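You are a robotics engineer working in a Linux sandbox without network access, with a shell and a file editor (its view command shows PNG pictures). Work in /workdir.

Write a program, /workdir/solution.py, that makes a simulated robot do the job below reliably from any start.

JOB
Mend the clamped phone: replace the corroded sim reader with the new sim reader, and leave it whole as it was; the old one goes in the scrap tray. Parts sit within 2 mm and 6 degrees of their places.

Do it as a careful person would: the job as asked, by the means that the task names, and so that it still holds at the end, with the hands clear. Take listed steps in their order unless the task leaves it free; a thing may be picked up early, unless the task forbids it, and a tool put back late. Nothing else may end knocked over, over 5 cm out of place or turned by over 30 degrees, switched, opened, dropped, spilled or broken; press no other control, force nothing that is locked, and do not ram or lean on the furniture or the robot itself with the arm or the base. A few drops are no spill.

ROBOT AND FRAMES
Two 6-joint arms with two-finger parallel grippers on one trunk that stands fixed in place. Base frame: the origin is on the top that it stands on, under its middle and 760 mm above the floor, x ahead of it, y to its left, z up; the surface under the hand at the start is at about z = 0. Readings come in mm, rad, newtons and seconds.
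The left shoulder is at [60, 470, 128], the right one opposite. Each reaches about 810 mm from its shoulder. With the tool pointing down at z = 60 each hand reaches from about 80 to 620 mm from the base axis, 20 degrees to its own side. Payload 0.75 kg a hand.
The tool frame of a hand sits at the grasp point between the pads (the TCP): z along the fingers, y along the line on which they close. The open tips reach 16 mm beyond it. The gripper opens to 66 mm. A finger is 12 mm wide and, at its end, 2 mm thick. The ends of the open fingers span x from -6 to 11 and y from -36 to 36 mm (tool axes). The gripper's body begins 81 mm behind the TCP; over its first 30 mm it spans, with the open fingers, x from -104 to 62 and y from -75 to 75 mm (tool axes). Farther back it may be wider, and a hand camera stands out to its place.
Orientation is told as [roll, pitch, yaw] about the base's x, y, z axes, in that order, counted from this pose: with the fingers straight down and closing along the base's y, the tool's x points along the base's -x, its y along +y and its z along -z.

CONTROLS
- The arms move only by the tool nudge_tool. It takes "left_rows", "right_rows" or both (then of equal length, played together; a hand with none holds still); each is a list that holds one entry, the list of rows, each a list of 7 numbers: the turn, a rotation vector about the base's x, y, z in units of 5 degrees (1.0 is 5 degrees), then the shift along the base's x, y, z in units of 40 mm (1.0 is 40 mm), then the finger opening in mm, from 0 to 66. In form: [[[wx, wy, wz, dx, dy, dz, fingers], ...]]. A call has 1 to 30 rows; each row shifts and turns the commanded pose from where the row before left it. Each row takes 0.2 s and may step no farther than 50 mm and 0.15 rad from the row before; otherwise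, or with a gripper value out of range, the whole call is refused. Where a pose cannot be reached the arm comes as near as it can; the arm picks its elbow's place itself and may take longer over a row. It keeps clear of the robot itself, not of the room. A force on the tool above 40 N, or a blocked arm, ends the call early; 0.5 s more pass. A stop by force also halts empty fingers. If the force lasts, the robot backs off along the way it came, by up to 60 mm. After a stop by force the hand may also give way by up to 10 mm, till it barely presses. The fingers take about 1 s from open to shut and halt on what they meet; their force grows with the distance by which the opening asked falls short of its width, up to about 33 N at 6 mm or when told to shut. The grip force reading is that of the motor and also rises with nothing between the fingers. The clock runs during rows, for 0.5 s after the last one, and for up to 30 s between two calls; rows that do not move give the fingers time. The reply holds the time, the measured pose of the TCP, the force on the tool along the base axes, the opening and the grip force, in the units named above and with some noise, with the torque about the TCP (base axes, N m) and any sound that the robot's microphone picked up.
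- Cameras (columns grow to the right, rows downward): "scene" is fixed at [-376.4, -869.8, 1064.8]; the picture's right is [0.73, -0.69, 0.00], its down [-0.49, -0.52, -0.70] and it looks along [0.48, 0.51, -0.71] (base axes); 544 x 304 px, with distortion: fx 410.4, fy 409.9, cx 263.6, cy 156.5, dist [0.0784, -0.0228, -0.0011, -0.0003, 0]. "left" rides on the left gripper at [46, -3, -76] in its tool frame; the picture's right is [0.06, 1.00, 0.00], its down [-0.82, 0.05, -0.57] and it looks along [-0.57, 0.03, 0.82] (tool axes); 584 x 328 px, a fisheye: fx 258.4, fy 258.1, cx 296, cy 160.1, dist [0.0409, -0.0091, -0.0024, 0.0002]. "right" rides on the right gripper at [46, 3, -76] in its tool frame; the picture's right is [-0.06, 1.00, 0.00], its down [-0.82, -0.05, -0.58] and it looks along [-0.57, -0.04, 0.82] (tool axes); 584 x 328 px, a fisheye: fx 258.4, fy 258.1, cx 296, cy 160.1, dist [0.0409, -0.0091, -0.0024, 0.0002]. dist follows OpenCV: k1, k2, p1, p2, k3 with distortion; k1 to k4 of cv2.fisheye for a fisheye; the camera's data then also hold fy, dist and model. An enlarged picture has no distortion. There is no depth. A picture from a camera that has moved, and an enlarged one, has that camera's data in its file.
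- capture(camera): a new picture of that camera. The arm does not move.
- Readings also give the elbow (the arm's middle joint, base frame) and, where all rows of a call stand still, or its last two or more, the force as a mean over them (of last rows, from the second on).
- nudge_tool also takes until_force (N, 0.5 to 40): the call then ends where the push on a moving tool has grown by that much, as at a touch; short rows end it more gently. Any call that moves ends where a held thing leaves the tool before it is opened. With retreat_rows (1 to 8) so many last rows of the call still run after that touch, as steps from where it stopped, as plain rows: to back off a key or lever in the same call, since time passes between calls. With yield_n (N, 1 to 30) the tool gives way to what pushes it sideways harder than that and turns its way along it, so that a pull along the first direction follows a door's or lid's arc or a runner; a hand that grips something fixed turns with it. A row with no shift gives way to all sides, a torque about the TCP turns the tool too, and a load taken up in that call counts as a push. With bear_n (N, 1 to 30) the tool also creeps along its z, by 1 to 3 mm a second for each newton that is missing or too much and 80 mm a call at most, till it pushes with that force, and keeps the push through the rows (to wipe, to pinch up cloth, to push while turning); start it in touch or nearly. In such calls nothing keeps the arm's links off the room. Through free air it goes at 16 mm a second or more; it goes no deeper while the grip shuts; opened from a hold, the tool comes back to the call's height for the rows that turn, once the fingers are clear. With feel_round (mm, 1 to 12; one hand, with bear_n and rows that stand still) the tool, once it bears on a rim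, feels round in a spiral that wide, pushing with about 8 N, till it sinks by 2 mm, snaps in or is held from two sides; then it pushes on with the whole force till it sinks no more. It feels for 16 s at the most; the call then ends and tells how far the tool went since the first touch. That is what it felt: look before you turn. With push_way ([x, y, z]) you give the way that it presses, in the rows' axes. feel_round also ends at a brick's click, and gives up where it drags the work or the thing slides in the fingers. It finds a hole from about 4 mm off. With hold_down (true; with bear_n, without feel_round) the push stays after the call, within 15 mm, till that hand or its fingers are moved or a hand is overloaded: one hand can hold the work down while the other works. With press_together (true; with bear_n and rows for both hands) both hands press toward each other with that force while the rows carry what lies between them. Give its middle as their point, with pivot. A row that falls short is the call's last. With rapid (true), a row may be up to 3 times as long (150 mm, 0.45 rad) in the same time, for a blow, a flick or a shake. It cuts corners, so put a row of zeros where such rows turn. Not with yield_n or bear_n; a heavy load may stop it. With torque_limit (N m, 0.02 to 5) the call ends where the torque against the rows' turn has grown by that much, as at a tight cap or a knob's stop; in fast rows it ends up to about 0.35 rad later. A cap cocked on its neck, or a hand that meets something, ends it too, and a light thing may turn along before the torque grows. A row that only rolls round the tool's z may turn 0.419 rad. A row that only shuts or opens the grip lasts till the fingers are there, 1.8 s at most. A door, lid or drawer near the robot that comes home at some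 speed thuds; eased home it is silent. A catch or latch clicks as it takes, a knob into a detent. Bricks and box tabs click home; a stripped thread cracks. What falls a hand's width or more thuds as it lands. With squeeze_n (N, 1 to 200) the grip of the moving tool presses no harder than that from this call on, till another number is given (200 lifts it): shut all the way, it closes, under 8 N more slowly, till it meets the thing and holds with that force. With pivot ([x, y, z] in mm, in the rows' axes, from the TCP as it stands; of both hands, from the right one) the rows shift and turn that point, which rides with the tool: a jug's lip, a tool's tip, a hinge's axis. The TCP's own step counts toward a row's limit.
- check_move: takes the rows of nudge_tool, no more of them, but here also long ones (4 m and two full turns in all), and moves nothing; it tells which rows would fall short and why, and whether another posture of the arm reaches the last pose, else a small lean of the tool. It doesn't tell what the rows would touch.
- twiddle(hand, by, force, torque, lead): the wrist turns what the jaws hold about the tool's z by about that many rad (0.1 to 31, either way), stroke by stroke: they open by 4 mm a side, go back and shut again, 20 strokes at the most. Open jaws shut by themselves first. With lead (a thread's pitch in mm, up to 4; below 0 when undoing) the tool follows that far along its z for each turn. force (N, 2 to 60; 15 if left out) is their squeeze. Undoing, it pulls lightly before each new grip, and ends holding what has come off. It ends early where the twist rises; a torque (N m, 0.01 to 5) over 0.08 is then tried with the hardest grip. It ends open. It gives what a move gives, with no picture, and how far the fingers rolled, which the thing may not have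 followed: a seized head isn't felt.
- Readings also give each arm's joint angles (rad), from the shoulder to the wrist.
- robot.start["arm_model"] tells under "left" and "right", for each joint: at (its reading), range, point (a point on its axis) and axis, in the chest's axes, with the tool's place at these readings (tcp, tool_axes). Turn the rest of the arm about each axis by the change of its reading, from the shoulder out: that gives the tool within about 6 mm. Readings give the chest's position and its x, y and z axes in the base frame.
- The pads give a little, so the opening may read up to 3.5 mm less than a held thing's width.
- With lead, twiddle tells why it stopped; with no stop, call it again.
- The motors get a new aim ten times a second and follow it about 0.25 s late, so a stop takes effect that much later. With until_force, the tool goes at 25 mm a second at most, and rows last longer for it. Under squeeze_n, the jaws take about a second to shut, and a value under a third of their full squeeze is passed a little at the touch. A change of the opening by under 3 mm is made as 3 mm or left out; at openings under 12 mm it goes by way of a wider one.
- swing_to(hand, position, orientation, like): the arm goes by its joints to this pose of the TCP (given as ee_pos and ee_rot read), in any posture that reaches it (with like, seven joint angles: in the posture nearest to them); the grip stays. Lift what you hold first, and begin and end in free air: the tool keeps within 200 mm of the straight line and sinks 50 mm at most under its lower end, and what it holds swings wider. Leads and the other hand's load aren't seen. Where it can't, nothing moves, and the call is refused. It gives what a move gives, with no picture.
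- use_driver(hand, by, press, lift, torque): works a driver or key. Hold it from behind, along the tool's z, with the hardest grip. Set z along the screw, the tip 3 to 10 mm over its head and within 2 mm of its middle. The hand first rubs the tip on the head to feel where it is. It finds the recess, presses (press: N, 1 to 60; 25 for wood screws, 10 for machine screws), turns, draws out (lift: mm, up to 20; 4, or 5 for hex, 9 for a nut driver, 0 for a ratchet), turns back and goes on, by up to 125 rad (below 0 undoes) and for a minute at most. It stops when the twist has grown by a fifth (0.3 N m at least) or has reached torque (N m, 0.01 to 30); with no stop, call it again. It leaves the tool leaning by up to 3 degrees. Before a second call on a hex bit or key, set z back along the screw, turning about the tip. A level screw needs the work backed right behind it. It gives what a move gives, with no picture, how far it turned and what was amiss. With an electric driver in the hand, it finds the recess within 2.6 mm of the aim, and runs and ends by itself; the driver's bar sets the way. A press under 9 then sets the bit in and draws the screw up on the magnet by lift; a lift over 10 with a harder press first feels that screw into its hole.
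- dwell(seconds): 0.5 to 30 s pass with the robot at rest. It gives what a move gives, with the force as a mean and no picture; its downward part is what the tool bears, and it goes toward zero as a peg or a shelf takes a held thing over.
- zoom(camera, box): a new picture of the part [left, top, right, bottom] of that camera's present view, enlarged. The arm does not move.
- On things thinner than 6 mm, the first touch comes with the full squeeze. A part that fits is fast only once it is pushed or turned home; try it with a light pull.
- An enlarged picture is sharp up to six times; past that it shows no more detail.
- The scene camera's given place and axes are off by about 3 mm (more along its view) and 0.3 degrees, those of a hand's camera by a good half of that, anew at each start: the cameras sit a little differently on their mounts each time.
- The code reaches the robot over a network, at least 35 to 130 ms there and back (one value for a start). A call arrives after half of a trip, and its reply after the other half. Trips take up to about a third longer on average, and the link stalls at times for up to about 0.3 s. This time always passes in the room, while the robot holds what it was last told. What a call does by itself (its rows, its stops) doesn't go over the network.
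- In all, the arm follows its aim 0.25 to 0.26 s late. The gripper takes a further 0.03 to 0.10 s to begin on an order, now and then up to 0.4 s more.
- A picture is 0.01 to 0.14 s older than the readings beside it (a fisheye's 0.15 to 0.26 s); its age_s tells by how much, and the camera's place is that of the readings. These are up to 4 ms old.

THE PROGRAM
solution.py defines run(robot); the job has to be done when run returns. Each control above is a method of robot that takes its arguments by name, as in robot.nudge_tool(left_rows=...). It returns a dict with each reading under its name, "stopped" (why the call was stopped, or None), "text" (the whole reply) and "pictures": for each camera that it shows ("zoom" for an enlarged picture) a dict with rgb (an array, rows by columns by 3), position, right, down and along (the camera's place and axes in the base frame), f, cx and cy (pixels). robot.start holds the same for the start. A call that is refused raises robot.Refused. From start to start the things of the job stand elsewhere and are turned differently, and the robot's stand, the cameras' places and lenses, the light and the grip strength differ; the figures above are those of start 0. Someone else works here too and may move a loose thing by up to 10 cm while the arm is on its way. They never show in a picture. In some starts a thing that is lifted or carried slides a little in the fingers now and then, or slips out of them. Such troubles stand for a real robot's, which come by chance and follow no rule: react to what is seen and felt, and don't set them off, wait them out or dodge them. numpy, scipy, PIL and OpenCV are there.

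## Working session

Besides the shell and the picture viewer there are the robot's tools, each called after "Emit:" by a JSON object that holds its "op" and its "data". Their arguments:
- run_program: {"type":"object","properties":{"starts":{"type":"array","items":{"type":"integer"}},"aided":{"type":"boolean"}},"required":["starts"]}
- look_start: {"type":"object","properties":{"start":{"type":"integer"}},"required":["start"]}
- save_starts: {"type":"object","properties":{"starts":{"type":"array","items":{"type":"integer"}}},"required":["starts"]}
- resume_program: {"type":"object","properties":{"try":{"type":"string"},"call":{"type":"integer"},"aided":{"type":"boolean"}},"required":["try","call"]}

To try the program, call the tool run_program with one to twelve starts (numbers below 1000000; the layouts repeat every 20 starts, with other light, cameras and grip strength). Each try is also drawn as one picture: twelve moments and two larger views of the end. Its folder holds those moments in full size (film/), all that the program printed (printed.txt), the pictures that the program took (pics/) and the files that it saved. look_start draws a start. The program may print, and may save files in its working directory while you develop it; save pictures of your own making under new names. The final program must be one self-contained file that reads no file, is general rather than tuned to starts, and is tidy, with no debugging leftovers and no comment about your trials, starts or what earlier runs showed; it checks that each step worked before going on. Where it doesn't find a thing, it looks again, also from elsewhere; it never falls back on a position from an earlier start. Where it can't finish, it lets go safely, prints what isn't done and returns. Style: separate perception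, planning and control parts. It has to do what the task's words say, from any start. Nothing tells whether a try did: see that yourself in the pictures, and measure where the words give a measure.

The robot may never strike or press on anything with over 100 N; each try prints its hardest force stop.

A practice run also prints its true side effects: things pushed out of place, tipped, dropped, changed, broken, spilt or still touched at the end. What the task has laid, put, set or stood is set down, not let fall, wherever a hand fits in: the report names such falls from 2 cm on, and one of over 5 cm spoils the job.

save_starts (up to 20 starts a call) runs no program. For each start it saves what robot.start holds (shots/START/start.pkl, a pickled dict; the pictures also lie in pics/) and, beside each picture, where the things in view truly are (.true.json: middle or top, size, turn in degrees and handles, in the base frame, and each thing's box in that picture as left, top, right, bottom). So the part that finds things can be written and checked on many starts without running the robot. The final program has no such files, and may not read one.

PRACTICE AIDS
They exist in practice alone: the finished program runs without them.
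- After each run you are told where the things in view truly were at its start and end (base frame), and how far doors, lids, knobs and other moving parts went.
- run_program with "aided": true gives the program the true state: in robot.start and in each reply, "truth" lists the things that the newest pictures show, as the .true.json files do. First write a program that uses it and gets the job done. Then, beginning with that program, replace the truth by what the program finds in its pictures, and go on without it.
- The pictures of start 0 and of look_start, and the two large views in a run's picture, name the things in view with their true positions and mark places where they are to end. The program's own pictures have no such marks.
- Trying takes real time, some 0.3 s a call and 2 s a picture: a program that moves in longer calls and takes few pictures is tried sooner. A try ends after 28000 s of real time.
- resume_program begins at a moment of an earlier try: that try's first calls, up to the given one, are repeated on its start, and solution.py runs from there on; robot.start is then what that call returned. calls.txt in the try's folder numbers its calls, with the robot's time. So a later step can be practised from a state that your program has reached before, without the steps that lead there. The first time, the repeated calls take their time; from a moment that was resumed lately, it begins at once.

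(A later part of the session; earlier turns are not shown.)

```bash
cd /workdir && cat src/55_eyes.py src/60_things.py
```

```text
# ======================================================================================================
# Perception: the hand cameras, and the arms' calibration
# ======================================================================================================

OFFSET_SPREAD = np.radians([1.0, 1.0, 1.0, 2.5, 2.5, 2.5])


class Eye:
    """The camera on one hand. `mount` is the true pose of the finger tips in its frame."""

    def __init__(self, arm):
        self.arm = arm
        self.lens = View(arm.robot.start["pictures"][arm.side])
        self.read_mount = inv(self.lens.camera) @ arm.read_tip
        self.mount = self.read_mount

    def camera_of(self, view, offsets=None):
        """The true pose from which a picture was taken."""
        offsets = self.arm.offsets if offsets is None else offsets
        return self.arm.correction(view.joints, offsets) @ view.camera @ self.read_mount @ inv(self.mount)

    def _take(self, control, key, fingers, **options):
        """Pictures lag behind the readings, so the arm comes to rest first."""
        self.arm.settle()
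        view = View(control(camera=self.arm.side, **options)["pictures"][key])
        view.joints = self.arm.joints
        for body in finger_bodies(self.arm.width) if fingers else ():
            view.cover(apply(self.mount, body))
        return view

    def wide(self):
        return self._take(self.arm.robot.capture, self.arm.side, True)

    def close_up(self, points, fingers=True):
        """An enlarged picture of the given points of the room."""
        pixels = self.lens.project(apply(self.mount @ inv(self.arm.tip), points))
        low = np.clip(pixels.min(0) - 4, 0, self.lens.size - 60)
        high = np.clip(pixels.max(0) + 4, low + 60, self.lens.size)
        return self._take(self.arm.robot.zoom, "zoom", fingers, box=[float(v) for v in (*low, *high)])

    def find_fingers(self):
        edges = finger_edges(self.arm.width)
        view = self.close_up(apply(self.arm.tip, box_corners(14, self.arm.width / 2 + 10, -12, 3)), fingers=False)
        match = match_edges(view, self.read_mount, lambda eye, fine: edges, [2, 2, 2, 0.002, 0.002, 0.002],
                            (36, 28, 20, 12, 8, 4, 3))
        if match.share > 0.75:
            self.mount = match.pose
        return match.share


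class Survey:
    """A Kalman filter for the phone's place and both arms' joint offsets, fed with every picture of the phone."""

    def __init__(self, arms):
        self.arms = arms
        self.state = np.zeros(15)
        self.covariance = np.diag(np.r_[1e3, 1e3, 3.0, OFFSET_SPREAD, OFFSET_SPREAD] ** 2)
        self.place_drift = np.array([0.1, 0.1, 0.0005])

    def expect_jolts(self):
        self.place_drift = np.array([2.0, 2.0, 0.015])

    def add(self, eye, view, match):
        own = 3 + 6 * self.arms.index(eye.arm) + np.arange(6)
        noise = np.linalg.inv(match.information + np.eye(6) * 1e-6) + np.diag([0.3] * 3 + [0.002] * 3) ** 2

        def miss_and_slope(state):
            misses = [to_step(inv(eye.camera_of(view, probed[own]) @ match.pose) @ flat_pose(*probed[:2], 0, probed[2]))
                      for probed in [state, *(state + np.eye(15) * 1e-5)]]
            return misses[0], (np.array(misses[1:]) - misses[0]).T / 1e-5

        self.covariance[:3, :3] += np.diag(self.place_drift ** 2)
        self.covariance[own, own] += 4e-4 ** 2
        miss, slope = miss_and_slope(self.state)
        surprising = miss @ np.linalg.solve(slope @ self.covariance @ slope.T + noise, miss) > 30
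        if surprising or self.covariance[2, 2] > 1:
            seen = eye.camera_of(view) @ match.pose
            self.state[:3] = seen[0, 3], seen[1, 3], yaw_of(seen)
            self.covariance[:3, :3] += np.diag([100, 100, 0.5]) ** 2
        state = self.state
        for _ in range(3):
            miss, slope = miss_and_slope(state)
            gain = self.covariance @ slope.T @ np.linalg.inv(slope @ self.covariance @ slope.T + noise)
            state = self.state - gain @ (miss + slope @ (self.state - state))
        self.state = state
        self.covariance = self.covariance - gain @ slope @ self.covariance
        self.covariance = (self.covariance + self.covariance.T) / 2
        for arm, offsets in zip(self.arms, state[3:].reshape(2, 6)):
            arm.offsets = offsets.copy()


# ======================================================================================================
# Perception: where the things are
# ======================================================================================================

# How far a pose may lie from its guess, along and about the thing's own axes.
UNCALIBRATED = (8, 8, 12, 0.06, 0.06, 0.1)
ROUGH = (4, 4, 6, 0.02, 0.02, 0.08)
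KNOWN = (2.5, 2.5, 2, 0.008, 0.008, 0.03)
ASKEW = (2, 2, 3, 0.1, 0.1, 0.06)
GRIPPED = (2, 0.7, 1.5, 0.025, 0.08, 0.02)


class Thing:
    """Something on the bench, known by a model of its edges, and sought by its colour or by its top's pattern."""

    def __init__(self, name, size, edges, colour=None, pattern=None):
        self.name, self.size, self.edges, self.colour, self.pattern = name, np.array(size), edges, colour, pattern
        self.pose = None

    def corners(self, margin=0.0):
        return box_corners(*self.size[:2] / 2 + margin, 0, self.size[2])

    def guesses(self, view, camera, around):
        """Poses that the thing may have, near a given one, by a picture."""
        top = self.size[2]
        if self.colour:
            plane = shift(*around[:3, 3] + UP * 0.8 * top)
            places = find_patches(view, inv(camera) @ plane, 250, self.colour, *self.size[:2])
            return [plane @ place @ flat_pose(0, 0, -0.8 * top, turn) for place in places[:2] for turn in (0, np.pi)]
        planes = [shift(*around[:2, 3], z) for z in (7, 20, 33)]
        found = [(*find_pattern(view, inv(camera) @ plane, 75, self.pattern), plane) for plane in planes]
        return [plane @ place @ shift(z=-top) for score, place, plane in sorted(found, key=lambda f: -f[0])
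                if score > 0.45]

    def match(self, view, guess, spread):
        """Fits the model to a picture, starting from a guess in the camera's frame. None if it doesn't fit."""
        widest = np.clip(1.5 * spread[0] * view.focal[0] / np.linalg.norm(guess[:3, 3]), 8, 40)
        reaches = [*np.round(np.geomspace(widest, 5, 5)), 4, 3]
        best = None
        for x, y, first in ((0, 0, 0), (0, 0, 3), (1, 0, 1), (-1, 0, 1), (0, 1, 1), (0, -1, 1)):
            match = match_edges(view, guess @ shift(x * spread[0], y * spread[1]), self.edges, spread, reaches[first:])
            if best is None or match.worth > best.worth:
                best = match
            if best.share > 0.9:
                break
        return best if best.share > 0.62 and best.agreeing >= 35 else None


class Part(Thing):
    """A part of the phone. `seat` is its pose in the phone's frame, `grip_at` the place of the finger tips on it,
    and `lead_in` the height over its seat at which it first meets the phone."""

    def __init__(self, name, size, edges, seat, grip_at, lead_in, clicks, either_way=False, **looks):
        super().__init__(name, size, edges, **looks)
        self.seat, self.grip_at, self.lead_in = shift(*seat), shift(*grip_at), lead_in
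        self.clicks, self.either_way = clicks, either_way

    def learn_looks(self, view, at):
        """Keeps the pattern of its top, seen at a pose in the camera's frame, to know it by later."""
        half, top = np.floor(self.size[:2] / 2 - 0.9), at @ shift(z=self.size[2])
        fine = flat_view(view, top, *half, 6.0)[0]
        self.pattern = cv2.GaussianBlur(fine, (0, 0), 1.2)[::3, ::3].copy()
        if self.edges is None:
            edges = edges_of_pattern(fine, 6.0, self.size[2])
            self.edges = lambda eye, fine: edges


class Phone(Thing):
    """The phone in its clamp. `stack` holds the parts that are in it, from the bottom up."""

    def __init__(self, stack):
        super().__init__("phone", (156, 74, 38), self._edges)
        self.stack = stack
        self.on_trial = None

    def _edges(self, eye, fine):
        parts = [part for part in (*self.stack, self.on_trial) if part]
        boxes = [apply(part.seat, part.corners(0.2)[[0, -1]]) + (0, 0, 0.5) * np.array([[-1], [1]]) for part in parts]
        edges = phone_edges(eye, fine).unhidden(eye, boxes)
        if self.stack and self.stack[-1].edges and not self.on_trial:
            place = self.stack[-1].seat[:3, 3]
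            edges += self.stack[-1].edges(eye - place, fine).shifted(place)
        return edges

    def guesses(self, view, camera, around):
        if self.stack and self.stack[-1].size[0] > 50:
            top = self.stack[-1]
            return [guess @ inv(top.seat) for guess in top.guesses(view, camera, around @ top.seat)]
        plane = shift(*around[:2, 3], 25)
        return [plane @ place @ flat_pose(0, 0, -25, turn) @ shift(-BAY)
                for place in find_patches(view, inv(camera) @ plane, 250, is_green, 42, 40)[:1]
                for turn in np.arange(4) * np.pi / 2]


class Hand:
    """An arm, its camera, and the part that it holds; `hold` is that part's pose in the frame of the tip."""

    def __init__(self, robot, side):
        self.arm = Arm(robot, side)
        self.eye = Eye(self.arm)
        self.own_end = 1 if side == "right" else -1
        self.held, self.hold = None, None


class Sight:
    """Looks at things with a hand's camera, from where the hand is."""

    def __init__(self, phone, hands):
        self.phone = phone
        self.survey = Survey([hand.arm for hand in hands])

    def picture(self, hand, points):
        """A close-up of these points. What the hand holds is measured in it, and then masked."""
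        part = hand.held
        if part:
            points = np.vstack([points, apply(hand.arm.tip @ hand.hold, part.corners())])
        view = hand.eye.close_up(points)
        if part:
            match = part.match(view, hand.eye.mount @ hand.hold, GRIPPED)
            view.shows_held = bool(match)
            hand.hold = inv(hand.eye.mount) @ match.pose if match else hand.hold
            view.cover(apply(hand.eye.mount @ hand.hold, part.corners(0.3)))
        return view

    def measure(self, hand, view, thing, guesses, spread):
        """Sets a thing's pose by the guess that a picture bears out best, if it bears out any."""
        matches = [thing.match(view, inv(hand.eye.camera_of(view)) @ guess, spread) for guess in guesses]
        match = max(filter(None, matches), key=lambda match: match.worth, default=None)
        if match:
            if thing is self.phone:
                self.survey.add(hand.eye, view, match)
            thing.pose = hand.eye.camera_of(view) @ match.pose
        return bool(match)

    def check(self, hand, thing, spread=KNOWN):
        """A picture that shows a thing at about its last pose, which is set anew; None if it isn't there."""
        view = self.picture(hand, apply(thing.pose, thing.corners(2 * spread[0] + 3)))
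        return view if self.measure(hand, view, thing, [thing.pose], spread) else None

    def spot(self, hand, thing, around, spread=ROUGH):
        """Seeks a thing anywhere in view round a pose."""
        view = hand.eye.wide() if thing.colour or thing is self.phone else \
            self.picture(hand, apply(shift(*around[:2, 3]), box_corners(70, 70, 0, 30)))
        guesses = thing.guesses(view, hand.eye.camera_of(view), around)
        while guesses:
            near = [np.linalg.norm((guess - guesses[0])[:2, 3]) < 15 for guess in guesses]
            view = self.picture(hand, apply(guesses[0], thing.corners(10)))
            if self.measure(hand, view, thing, [guess for guess, is_near in zip(guesses, near) if is_near], spread):
                return True
            guesses = [guess for guess, is_near in zip(guesses, near) if not is_near]
        return False
```

```bash
cd /workdir && cat src/70_planning.py src/80_job.py
```

```text
# ======================================================================================================
# Planning
# ======================================================================================================

CLEAR_HEIGHT = 48.0
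HOLDER_AT, HOLDER_LEAN, HOLDER_OPENING = -38.0, -0.78, 59.0


def upright(thing_pose):
    return flat_pose(*thing_pose[:3, 3], yaw_of(thing_pose))


def raised(a, by):
    return shift(z=by) @ a


def hand_pose(place, turn=0.0, lean=0.0):
    """The tip at a place, closing along its y. With no turn the camera is on its -x side; a negative lean tips
    the hand toward the camera's side."""
    return place @ pose(rot(UP * turn) @ POINTING_DOWN @ rot([0, lean, 0]))


def home_turn(hand):
    """The turn, in the phone's frame, that puts a hand's camera on the side of its own shoulder."""
    return np.pi if hand.own_end > 0 else 0.0


def viewpoint(hand, target, distance, swing=0.0):
    """A pose within reach from which the hand's camera sees a point, just clear of the finger tips."""
    in_tip_frame = inv(hand.eye.mount)[:3, 3] + distance * np.array([-np.sin(0.34), 0, np.cos(0.34)])
    turn = hand.own_end * (np.pi / 2 - swing)
    for lean in np.arange(-0.1, -0.8, -0.1):
        goal = hand_pose(shift(*target), turn, lean) @ shift(*-in_tip_frame)
        if hand.arm.reaches(goal):
            break
    return goal


def resting_pose(hand, phone):
    return hand_pose(flat_pose(290, phone.pose[1, 3] - hand.own_end * 210, 150, 0), hand.own_end * np.pi / 2)


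def holder_pose(phone, height):
    """The left hand leans away from the right one and stands astride the phone, on the clamp's plate."""
    return hand_pose(upright(phone.pose) @ shift(HOLDER_AT, 0, PLATE_TOP + 3.5 + height), 0, HOLDER_LEAN)


def spots_aside(phone, part):
    """Places on the bench between the phone and the robot; long parts go toward the right, short ones left."""
    places = [(x, y) for x in range(-130, 131, 10) for y in (-100, -115, -130, -145, -160)]
    places.sort(key=lambda place: np.hypot(place[0] - (1.9 * part.size[0] - 115), 2 * place[1] + 200))
    frame = flat_pose(*phone.pose[:2, 3], 0, yaw_of(phone.pose))
    return [frame @ shift(x, y) for x, y in places]


def clearance(part, at, other):
    """About the gap between a part at a pose and another thing."""
    between = other.pose[:2, 3] - at[:2, 3]
    return max(abs(between @ axis) - sum(np.abs(axis @ where[:2, :2]) @ thing.size[:2] / 2
                                         for thing, where in ((part, at), (other, other.pose)))
               for axis in (*at[:2, :2].T, *other.pose[:2, :2].T))


# ======================================================================================================
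# Control: the job
# ======================================================================================================

class GiveUp(Exception):
    """The job can't be finished."""


class Repair:
    def __init__(self, robot):
        self.left, self.right = self.hands = Hand(robot, "left"), Hand(robot, "right")
        reader = dict(size=(20, 16, 4.6), seat=(BAY, 0, 25.05), grip_at=(0, 0, 2.8), lead_in=1.8, clicks=True,
                      either_way=True)
        self.old_reader = Part("old SIM reader", edges=None, **reader)
        self.new_reader = Part("new SIM reader", edges=new_reader_edges, pattern=new_reader_pattern(), **reader)
        self.battery = Part("battery", (54, 36, 5.8), battery_edges, seat=(BAY, 0, 29.9), grip_at=(0, 0, 2.2),
                            lead_in=6.0, clicks=False)
        self.cover = Part("cover", (112, 47.6, 13.9), cover_edges, seat=(0, 0, 24.1), grip_at=(6, 0, 5.0),
                          lead_in=12.0, clicks=True, colour=is_red)
        self.phone = Phone([self.old_reader, self.battery, self.cover])
        self.tray = Thing("scrap tray", (80, 60, 16), tray_edges, colour=is_yellow)
        self.pad = Thing("spare part pad", (56, 46, 5), None, colour=is_pink)
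        self.sight = Sight(self.phone, self.hands)
        self.holding_down = False

    # ----- moving -----

    def move(self, hand, goal, within=6.0, height_within=None, tries=6):
        """Goes to a pose, by way of a height that clears everything, and notices the loss of a held part."""
        arm = hand.arm
        clear = CLEAR_HEIGHT + (hand.held.grip_at[2, 3] if hand.held else 4)
        miss = gap(goal, arm.tip)
        if np.hypot(*miss[:2]) > 12 or np.linalg.norm(miss[3:]) > 0.25:
            if arm.tip[2, 3] < clear - 2:
                arm.go_to(raised(arm.tip, clear - arm.tip[2, 3]), within=5)
                self.check_grip(hand)
            if goal[2, 3] < clear:
                arm.go_to(raised(goal, clear - goal[2, 3]), within=8)
                self.check_grip(hand)
        there = arm.go_to(goal, within, height_within, tries)
        self.check_grip(hand)
        return there

    def check_grip(self, hand):
        part = hand.held
        if part:
            part.pose = hand.arm.tip @ hand.hold
            if hand.arm.width < part.size[1] - 4:
                hand.held = None
                hand.arm.set_fingers(OPEN)
                raise Setback(f"the {part.name} slipped out")

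    def rest(self, hand):
        self.move(hand, resting_pose(hand, self.phone), within=20)

    def make_way_for(self, hand):
        other = self.left if hand is self.right else self.right
        if not (other is self.left and self.holding_down):
            self.rest(other)

    # ----- looking -----

    def find(self, hand, thing, around, spread=ROUGH):
        """Seeks a thing from one viewpoint after another."""
        for x, y, swing in ((0, 0, 0), (0, 0, 0.8), (-80, 0, 0.4), (0, 90, 0.4), (0, -90, 0.4), (80, 0, 0.4),
                            (-80, 90, 0.4), (-80, -90, 0.4), (70, 90, 0.4), (70, -90, 0.4)):
            place = shift(x, y) @ around
            self.move(hand, viewpoint(hand, (*place[:2, 3], 20), 210, swing), within=15)
            if self.sight.spot(hand, thing, place, spread):
                return
        raise GiveUp(f"the {thing.name} was not found")

    def survey_bench(self):
        """Finds the phone and calibrates both arms and their cameras by it."""
        self.phone.pose = flat_pose(320, -20, 0, -np.pi / 2)
        for hand in self.hands:
            hand.arm.go_to(raised(resting_pose(hand, self.phone), 40), within=20)
        for hand in (self.right, self.left):
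            self.make_way_for(hand)
            self.find(hand, self.phone, self.phone.pose, UNCALIBRATED)
            hand.eye.find_fingers()
            for distance, swing in ((180, 0.9), (190, -0.4), (150, 0.2)):
                self.move(hand, viewpoint(hand, self.phone.pose[:3, 3] + 25 * UP, distance, swing), within=10)
                if not (self.sight.check(hand, self.phone, UNCALIBRATED)
                        or self.sight.spot(hand, self.phone, self.phone.pose, UNCALIBRATED)):
                    self.find(hand, self.phone, self.phone.pose, UNCALIBRATED)
        self.sight.survey.expect_jolts()

    def see_phone(self, hand):
        view = self.sight.check(hand, self.phone) or self.sight.check(hand, self.phone, ROUGH)
        if not view:
            raise Setback("the phone is not where it was")
        return view

    # ----- holding the clamp down -----

    def hold_down(self):
        arm = self.left.arm
        arm.set_fingers(HOLDER_OPENING)
        self.move(self.left, holder_pose(self.phone, 32), within=3)
        self.see_phone(self.left)
        arm.go_to(holder_pose(self.phone, 16), within=1.8, height_within=3)
        arm.go_to(holder_pose(self.phone, 3), within=1.5, height_within=2)
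        arm.send(still=10, bear_n=18, push_way=[0, 0, -1], hold_down=True)
        self.holding_down = True

    def let_go_of_clamp(self):
        arm = self.left.arm
        self.holding_down = False
        arm.command = arm.read_tip
        arm.go_to(holder_pose(self.phone, 40), within=6)

    # ----- taking and setting down -----

    def grip(self, hand, part, goal):
        arm = hand.arm
        arm.go_to(raised(goal, part.size[2] - part.grip_at[2, 3] + 4), within=2, height_within=2)
        arm.go_to(goal, within=1.3, height_within=0.6, tries=10)
        arm.set_fingers(0)
        if abs(arm.width - part.size[1] + 1.1) > 1.6:
            arm.set_fingers(part.size[1] + 10)
            arm.go_to(raised(goal, 22))
            raise Setback(f"the fingers missed the {part.name}")
        hand.held, hand.hold = part, inv(goal) @ part.pose
        hand.hold[2, 3] -= goal[2, 3] - arm.tip[2, 3]

    def take_out(self, part):
        hand, arm = self.right, self.right.arm
        arm.set_fingers(part.size[1] + 12)
        self.move(hand, raised(hand_pose(self.phone.pose @ part.seat @ part.grip_at), 26), within=3)
        view = self.see_phone(hand)
        part.pose = self.phone.pose @ part.seat
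        if not part.colour:
            part.learn_looks(view, inv(hand.eye.camera_of(view)) @ part.pose)
        self.grip(hand, part, hand_pose(part.pose @ part.grip_at))
        start = arm.tip
        for _ in range(14):
            if arm.tip[2, 3] > start[2, 3] + part.lead_in + 3 or arm.pull(4):
                break
        self.phone.stack.remove(part)
        self.lift(hand)

    def lift(self, hand):
        part, arm = hand.held, hand.arm
        self.move(hand, raised(arm.tip, CLEAR_HEIGHT + part.grip_at[2, 3] - arm.tip[2, 3]), within=4)
        self.sight.picture(hand, np.zeros((0, 3)))

    def choose_grip(self, part, hands, destination=None):
        for hand in hands:
            turns = (home_turn(hand), home_turn(hand) + np.pi)
            if abs(wrapped(yaw_of(part.pose) - yaw_of(self.phone.pose))) > np.pi / 2 and part.either_way:
                part.pose = part.pose @ flat_pose(0, 0, 0, np.pi)
            for turn in turns:
                if all(hand.arm.reaches(raised(hand_pose(at @ part.grip_at, turn), 25))
                       for at in (part.pose, part.pose if destination is None else destination)):
                    return hand, turn
        return None, None

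    def pick_up(self, hand, part, turn):
        hand.arm.set_fingers(part.size[1] + 14)
        self.move(hand, raised(hand_pose(upright(part.pose) @ part.grip_at, turn), 26), within=3)
        if not self.sight.check(hand, part, ROUGH):
            raise Setback(f"the {part.name} is not where it was")
        self.grip(hand, part, hand_pose(upright(part.pose) @ part.grip_at, turn))
        self.lift(hand)

    def release(self, hand):
        part, arm = hand.held, hand.arm
        part.pose = arm.tip @ hand.hold
        hand.held = None
        arm.set_fingers(part.size[1] + 9)
        arm.go_to(raised(arm.tip, 26), within=4)

    def set_down(self, hand, place):
        part = hand.held
        self.move(hand, raised(place @ inv(hand.hold), 6), within=3)
        hand.arm.sink((hand.arm.tip @ hand.hold)[2, 3] - place[2, 3] + 1.0)
        self.release(hand)
        part.pose = place
        self.sight.check(hand, part, ROUGH)

    def free_spot(self, part, hands):
        others = [thing for thing in (self.cover, self.battery, self.new_reader, self.tray)
                  if thing is not part and thing.pose is not None and thing not in self.phone.stack]
        for place in spots_aside(self.phone, part):
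            if (all(clearance(part, place, other) > 30 for other in others)
                    and all(hand.arm.reaches(raised(hand_pose(place, home_turn(hand)), 45)) for hand in hands)):
                return place
        raise GiveUp(f"there is no room to lay the {part.name} aside")

    # ----- fitting -----

    def lower_into_seat(self, hand):
        part, arm = hand.held, hand.arm

        def goal():
            return self.phone.pose @ part.seat @ inv(hand.hold)

        self.move(hand, raised(goal(), max(part.lead_in + 12, 22)), within=3)
        self.see_phone(hand)
        self.move(hand, arm.poised_over(goal(), part.lead_in + 4), within=1.5)
        self.see_phone(hand)
        self.move(hand, arm.poised_over(goal(), part.lead_in + 2.5), within=0.5, height_within=1.2, tries=12)
        arm.sink(gap(arm.tip, goal())[2] + 1.5)
        return gap(arm.tip, goal())

    def press(self, hand, force):
        arm = hand.arm
        arm.sounds = ""
        arm.send(still=10, bear_n=force, push_way=[0, 0, -1])
        return arm.sounds

    def seat_error(self, hand, part):
        self.phone.on_trial = part
        view = self.see_phone(hand)
        self.phone.on_trial = None
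        seat = self.phone.pose @ part.seat
        if self.sight.measure(hand, view, part, [seat], ASKEW):
            return to_step(inv(seat) @ part.pose)

    def install(self, part):
        seat = self.phone.pose @ part.seat
        hand, turn = self.choose_grip(part, (self.right, self.left), seat)
        if hand is None:
            hand, turn = self.choose_grip(part, (self.right, self.left))
            self.make_way_for(hand)
            self.pick_up(hand, part, turn)
            self.set_down(hand, self.free_spot(part, self.hands))
            hand, turn = self.choose_grip(part, (self.right, self.left), seat)
        self.make_way_for(hand)
        self.pick_up(hand, part, turn)
        self.lower_into_seat(hand)
        self.press(hand, 20)
        self.release(hand)
        self.seat_error(hand, part)
        self.phone.stack.append(part)

    def run(self):
        self.survey_bench()
        self.hold_down()
        for part in (self.cover, self.battery):
            self.take_out(part)
            self.set_down(self.right, self.free_spot(part, [self.right]))
        self.take_out(self.old_reader)
        self.let_go_of_clamp()
        self.rest(self.left)
        self.find(self.right, self.tray, self.phone.pose @ shift(150, 0, 10))
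        self.set_down(self.right, upright(self.tray.pose) @ flat_pose(0, 0, 4, wrapped(yaw_of(self.phone.pose) - yaw_of(self.tray.pose))))
        self.rest(self.right)
        self.find(self.left, self.new_reader, self.phone.pose @ shift(-150, 0, 10))
        for part in (self.new_reader, self.battery, self.cover):
            self.install(part)
        for hand in self.hands:
            self.rest(hand)
```

```bash
cd /workdir && cat dbg.py exp.py dev.py lg.py; ls; ls runs | tail -5
```

```text
np.set_printoptions(precision=2, suppress=True, linewidth=200)
import pickle as _pk, traceback as _tb
_D = dict(depth=0, spy=None, k=0)
def trace(*a):
    print('  ' * _D['depth'] + ' '.join(str(round(float(v), 2)) if isinstance(v, (float, np.floating)) else str(v) for v in a), flush=True)
class Spy:
    def __init__(s, robot): s.r = robot; s.start = robot.start; s.Refused = robot.Refused; s.n = 0; s.log = []; _D['spy'] = s
    def __getattr__(s, name):
        def f(**k):
            r = getattr(s.r, name)(**k); s.n += 1
            s.log.append((name, k, {a: b for a, b in r.items() if a != 'pictures'}))
            extra = [l for l in r['text'].split('\n') if not l.startswith(('left_', 'right_', 'chest', 'clock', 'left joints', 'right joints'))]
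            if name not in ('zoom', 'capture', 'dwell') and (extra or r['stopped']): trace('!! [%d t=%.0f]' % (s.n, r.get('clock', 0)), r['stopped'], extra)
            return r
        return f
    def save(s): _pk.dump(s.log, open('log.pkl', 'wb'))
def _fmt(v):
    if isinstance(v, Hand): return v.arm.side
    if isinstance(v, Thing): return v.name
    if isinstance(v, np.ndarray) and v.shape == (4, 4): return '<%.1f %.1f %.1f yaw %.1f tilt %.1f>' % (*v[:3, 3], np.degrees(yaw_of(v)), np.degrees(min(tilt_of(v), np.pi - tilt_of(v))))
    if isinstance(v, View): return 'view'
    if isinstance(v, (tuple, list)): return '(' + ','.join(_fmt(a) for a in v) + ')'
    if isinstance(v, (float, np.floating)): return '%.2f' % v
    if isinstance(v, np.ndarray) and v.shape == (6,): return _st(v)
    return str(v)
def _st(s): return '[%.2f %.2f %.2f | %.1f %.1f %.1f]' % (*s[:3], *np.degrees(s[3:]))
def _wrap(cls, name):
    f = getattr(cls, name)
    def g(self, *a, **k):
        trace('#%d' % _D['spy'].n, name, *map(_fmt, a)); _D['depth'] += 1
        try:
            r = f(self, *a, **k)
            if r is not None: trace('->', _fmt(r))
            return r
        except (Setback, GiveUp) as e: trace('** raised', repr(e)); raise
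        finally: _D['depth'] -= 1
    setattr(cls, name, g)
for _n, _f in list(vars(Repair).items()):
    if callable(_f) and not _n.startswith('__') and _n not in ('move', 'check_grip', 'make_way_for', 'see_phone'): _wrap(Repair, _n)
def _patch(cls, name):
    def deco(g):
        f = getattr(cls, name); setattr(cls, name, lambda self, *a, **k: g(f, self, *a, **k))
    return deco
@_patch(Thing, 'match')
def _(f, self, view, guess, spread):
    m = f(self, view, guess, spread); _D['k'] += 1; T = m.pose if m else guess
    im = view.rgb[:, :, ::-1].astype(np.uint8).copy(); cv2.drawContours(im, cv2.findContours(view.blind, cv2.RETR_LIST, cv2.CHAIN_APPROX_SIMPLE)[0], -1, (255, 255, 0), 1)
    e = self.edges(inv(T)[:3, 3], True); fo, n, ok, iv = find_edges(view, T, e, 3); u = view.project(apply(T, e.points)); g = ok & (np.abs(((fo - u) * n).sum(1)) < 1.5)
    for p, a, b, c in zip(u, g, ok, iv):
        if c: cv2.circle(im, tuple(int(k * 16) for k in p), 20, (0, 255, 0) if a else (0, 255, 255) if b else (255, 0, 255), -1, cv2.LINE_AA, 4)
    cv2.imwrite('m%03d.jpg' % _D['k'], im, [1, 88])
    if not m or m.share < .8: _pk.dump((view.rgb.astype(np.uint8), {a: b for a, b in vars(view).items() if a != 'rgb'}, guess, spread, self.name), open('m%03d.pkl' % _D['k'], 'wb'))
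    trace('m%03d' % _D['k'], self.name, *((m.agreeing, m.share, _st(to_step(inv(guess) @ m.pose))) if m else ('NO MATCH',)))
    return m
@_patch(Survey, 'add')
def _(f, self, eye, view, match):
    f(self, eye, view, match)
    trace('     survey', self.state[:2], np.degrees(self.state[2]), np.degrees(eye.arm.offsets), _fmt(eye.camera_of(view) @ match.pose))
@_patch(Eye, 'find_fingers')
def _(f, self):
    r = f(self); trace('fingers', self.arm.side, r, to_step(inv(self.read_mount) @ self.mount)[:3]); return r
@_patch(Sight, 'picture')
def _(f, self, hand, points):
    v = f(self, hand, points)
    if hand.held: h = inv(hand.hold); trace('     tip in part', h[:3, 3], np.degrees(rotvec(h[:3, :3] @ POINTING_DOWN.T @ (np.eye(3) if h[0, 0] < 0 else np.diag([-1, -1, 1.])))))
    return v
@_patch(Arm, 'go_to')
def _(f, self, goal, within=6.0, height_within=None, tries=6):
    n = _D['spy'].n; _D['quiet'] = True
    try: r = f(self, goal, within, height_within, tries)
    finally: _D['quiet'] = False
    if not r or within < 1.6: trace('go', self.side, 'ok' if r else 'FAILED', _D['spy'].n - n, 'steps', _fmt(goal), _st(gap(self.tip, goal)), self.read('contact_force'))
    return r
@_patch(Arm, 'step_to')
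def _(f, self, goal, **k):
    q = _D.get('quiet'); _D['quiet'] = True
    try: r = f(self, goal, **k)
    finally: _D['quiet'] = q
    if not q: trace('step', self.tip[:3, 3], _st(gap(self.tip, goal)), self.read('contact_force'))
    return r
@_patch(Arm, 'send')
def _(f, self, *a, **k):
    r = f(self, *a, **k)
    if not _D.get('quiet'): trace('send', self.side, self.tip[:3, 3], 'F', self.read('contact_force'), 'w', self.width, 'cmd-read', (self.command - self.read_tip)[:3, 3], 'L', self.reading['left_contact_force'][2], self.reading.get('left_still pressing with', ''), k.get('bear_n', ''))
    return r
def run(robot):
    import io,contextlib
    robot=Spy(robot); out=io.StringIO()
    with contextlib.redirect_stdout(out):
        try: Repair(robot).run(); print('FINISHED')
        except Exception: _tb.print_exc(file=out)
    robot.save(); open('trace.txt','w').write(out.getvalue())
    print('\n'.join(l.strip()[:170] for l in out.getvalue().split('\n') if any(k in l for k in ('!!','**','FINISHED','Error','FAILED')))[-900:])
import glob,json,pickle,os
for _f in sorted(glob.glob('/workdir/src/[0-9]*.py')): exec(compile(open(_f).read(),_f,'exec'))
np.set_printoptions(precision=2,suppress=True,linewidth=200)
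def load(f):
    p=json.load(open(f.replace('.png','.json'))); p['rgb']=cv2.imread(f)[:,:,::-1].copy(); v=View(p); v.name=f; return v
def draw(v,T,model,sc=1.0,im=None):
    if im is None:
        im=v.rgb[:,:,::-1].astype(np.uint8).copy(); cs,_=cv2.findContours(v.blind,cv2.RETR_LIST,cv2.CHAIN_APPROX_SIMPLE); cv2.drawContours(im,cs,-1,(255,255,0),1)
        im=cv2.resize(im,None,fx=sc,fy=sc,interpolation=cv2.INTER_CUBIC)
    e=model(inv(T)[:3,3],True); f,n,ok,iv=find_edges(v,T,e,3); u=v.project(apply(T,e.points)); g=ok&(np.abs(((f-u)*n).sum(1))<1.5)
    for p,a,b,c in zip(u,g,ok,iv):
        if c: cv2.circle(im,tuple(int(k*16) for k in (p+.5)*sc-.5),20,(0,255,0) if a else (0,255,255) if b else (255,0,255),-1,cv2.LINE_AA,4)
    return im
def tile(ims,cols,out='pics/a.png',sc=1):
    h=max(i.shape[0] for i in ims);w=max(i.shape[1] for i in ims)
    ims=[cv2.copyMakeBorder(i,0,h-i.shape[0],0,w-i.shape[1],0) for i in ims]
    ims=list(ims)+[np.zeros_like(ims[0])]*(-len(ims)%cols)
    o=np.vstack([np.hstack(ims[i:i+cols]) for i in range(0,len(ims),cols)])
    cv2.imwrite(out,o if sc==1 else cv2.resize(o,None,fx=sc,fy=sc,interpolation=cv2.INTER_AREA))
def on_plane_(v,C,uv,z):
    d=v.rays(uv)@C[:3,:3].T; return C[:3,3]+d*((z-C[2,3])/d[...,2])[...,None]
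def bundle(vs,Ts,models,D,keys,reaches=(8,5,3,3),spread=np.array([20,20,20,.1,.1,.1])):
    """models[i](eye,fine,D) must give the same samples for nearby D (visibility from frozen D0)"""
    nk=len(keys); sc=np.array([1,1,1,.01,.01,.01])
    if callable(models): models=[models]*len(vs)
    for reach in reaches:
        obs=[]
        for v,T,m in zip(vs,Ts,models):
            eye=inv(T)[:3,3]; e=m(eye,reach<=4,D); f,n,ok,_=find_edges(v,T,e,reach)
            dP=[]
            for k in keys:
                for st in (1e-5,-1e-5,1e-8):
                    e2=m(eye,reach<=4,{**D,k:D[k]+st})
                    if len(e2)==len(e): break
                dP.append((e2.points-e.points)/st)
            obs.append((e.points[ok],np.array(dP)[:,ok],f[ok],n[ok]))
        def fn(x): return np.concatenate([((f-v.project(apply(T@from_step(x[nk+6*i:][:6]*sc),P+np.tensordot(x[:nk],dP,1))))*n).sum(1) for i,(v,T,(P,dP,f,n)) in enumerate(zip(vs,Ts,obs))])
        x=np.zeros(nk+6*len(vs)); cnt=np.cumsum([0]+[len(o[0]) for o in obs]); pr=np.r_[np.full(nk,1e-3),np.tile(.25*(sc/spread)**2,len(vs))]
        for it in range(6):
            r=fn(x); J=np.zeros((len(r),len(x)))
            for k in range(nk): e=np.zeros(len(x)); e[k]=1e-3; J[:,k]=(fn(x+e)-r)/1e-3
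            for k in range(6):
                e=np.zeros(len(x)); e[nk+k::6]=1e-3; d=(fn(x+e)-r)/1e-3
                for i in range(len(vs)): J[cnt[i]:cnt[i+1],nk+6*i+k]=d[cnt[i]:cnt[i+1]]
            w=1/(1+(r/max(reach/4,.6))**2); H=J.T@(J*w[:,None])+np.diag(pr); x=x-np.linalg.solve(H,J.T@(w*r)+pr*x)
        for k,d in zip(keys,x): D[k]=float(D[k]+d)
        Ts=[T@from_step(x[nk+6*i:][:6]*sc) for i,T in enumerate(Ts)]
    sd=np.sqrt(np.diag(np.linalg.inv(H)))*0.4
    print(', '.join('%s=%.2f(%.2f)'%(k,D[k],s) for k,s in zip(keys,sd)),'med res %.3f'%np.median(np.abs(r)))
    return Ts
def scatter(x,y,title='',w=420,h=320,c=None,lines=False):
    im=np.full((h,w,3),255,np.uint8); x=np.asarray(x,float); y=np.asarray(y,float)
    x0,x1,y0,y1=x.min(),x.max()+1e-9,y.min(),y.max()+1e-9
    U=lambda a,b:(int(30+(a-x0)/(x1-x0)*(w-40)),int(h-20-(b-y0)/(y1-y0)*(h-40)))
    cv2.line(im,U(x0,0),U(x1,0),(200,200,200)); cv2.line(im,U(0,y0),U(0,y1),(200,200,200))
    for i,(a,b) in enumerate(zip(x,y)):
        cv2.circle(im,U(a,b),2,(200,0,0) if c is None or not c[i] else (0,0,220),-1)
        if lines and i: cv2.line(im,U(x[i-1],y[i-1]),U(a,b),(150,150,150))
    cv2.putText(im,'%s x[%.2f,%.2f] y[%.2f,%.2f]'%(title,x0,x1,y0,y1),(2,12),0,.4,(0,0,0)); return im
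def ortho(v,T,z,xr,yr,ppm=8,grid=10):
    xs=np.arange(xr[0],xr[1],1/ppm); ys=np.arange(yr[1],yr[0],-1/ppm); X,Y=np.meshgrid(xs,ys)
    im=v.colours(v.project(apply(T,np.dstack([X,Y,X*0+z]))))[:,:,::-1]; im=np.clip(255*(im/255)**.7,0,255).astype(np.uint8).copy()
    for x in range(int(np.ceil(xr[0]/grid))*grid,int(xr[1]),grid):
        u=int((x-xr[0])*ppm); cv2.putText(im,str(x),(u-8,10),0,.35,(255,255,255))
        for y in range(int(np.ceil(yr[0]/grid))*grid,int(yr[1]),grid):
            w=int((yr[1]-y)*ppm); cv2.drawMarker(im,(u,w),(0,0,255),0,5); cv2.putText(im,str(y),(0,w+4),0,.35,(255,255,255))
    return im
import pickle,sys,numpy as np
np.set_printoptions(precision=3,suppress=True,linewidth=220)
L=pickle.load(open(sys.argv[1]+'/log.pkl','rb')); side=sys.argv[2]; a,b=int(sys.argv[3]),int(sys.argv[4])
for i,(n,k,r) in enumerate(L,1):
    if a<=i<=b and side+'_ee_pos' in r:
        rows=k.get(side+'_rows',[[]])[0]
        s=np.sum(rows,0)[:6]*[5,5,5,40,40,40] if rows else ''
        print(i,n[:5],'t%.1f'%r['clock'],len(rows),np.round(s,1) if rows else '',np.array(r[side+'_ee_pos']),np.array(r[side+'_joint angles'])[[0,1,3,4,5,6]],np.array(r[side+'_contact_force']),r[side+'_gripper_width'],r.get('heard',''))
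an1.py
an2.py
an3.py
an4.py
an5.py
an6.py
an7.py
an8.py
an9.py
build.sh
cam.py
dbg.py
dev.py
exp.py
exp2.py
fit.py
id1.py
id2.py
id3.py
kin.py
lg.py
m1.py
m2.py
m3.pkl
m3.py
m4.py
m5.pkl
m5.py
m6.pkl
m6.py
m7.py
m8.py
mont.py
o1.py
old
pics
poses005.pkl
runs
shots
solution.py
src
start0
t1.py
t2.py
xl.py
xlib.py
024_start2
025_start0
025_start1
026_start0
027_start0
```

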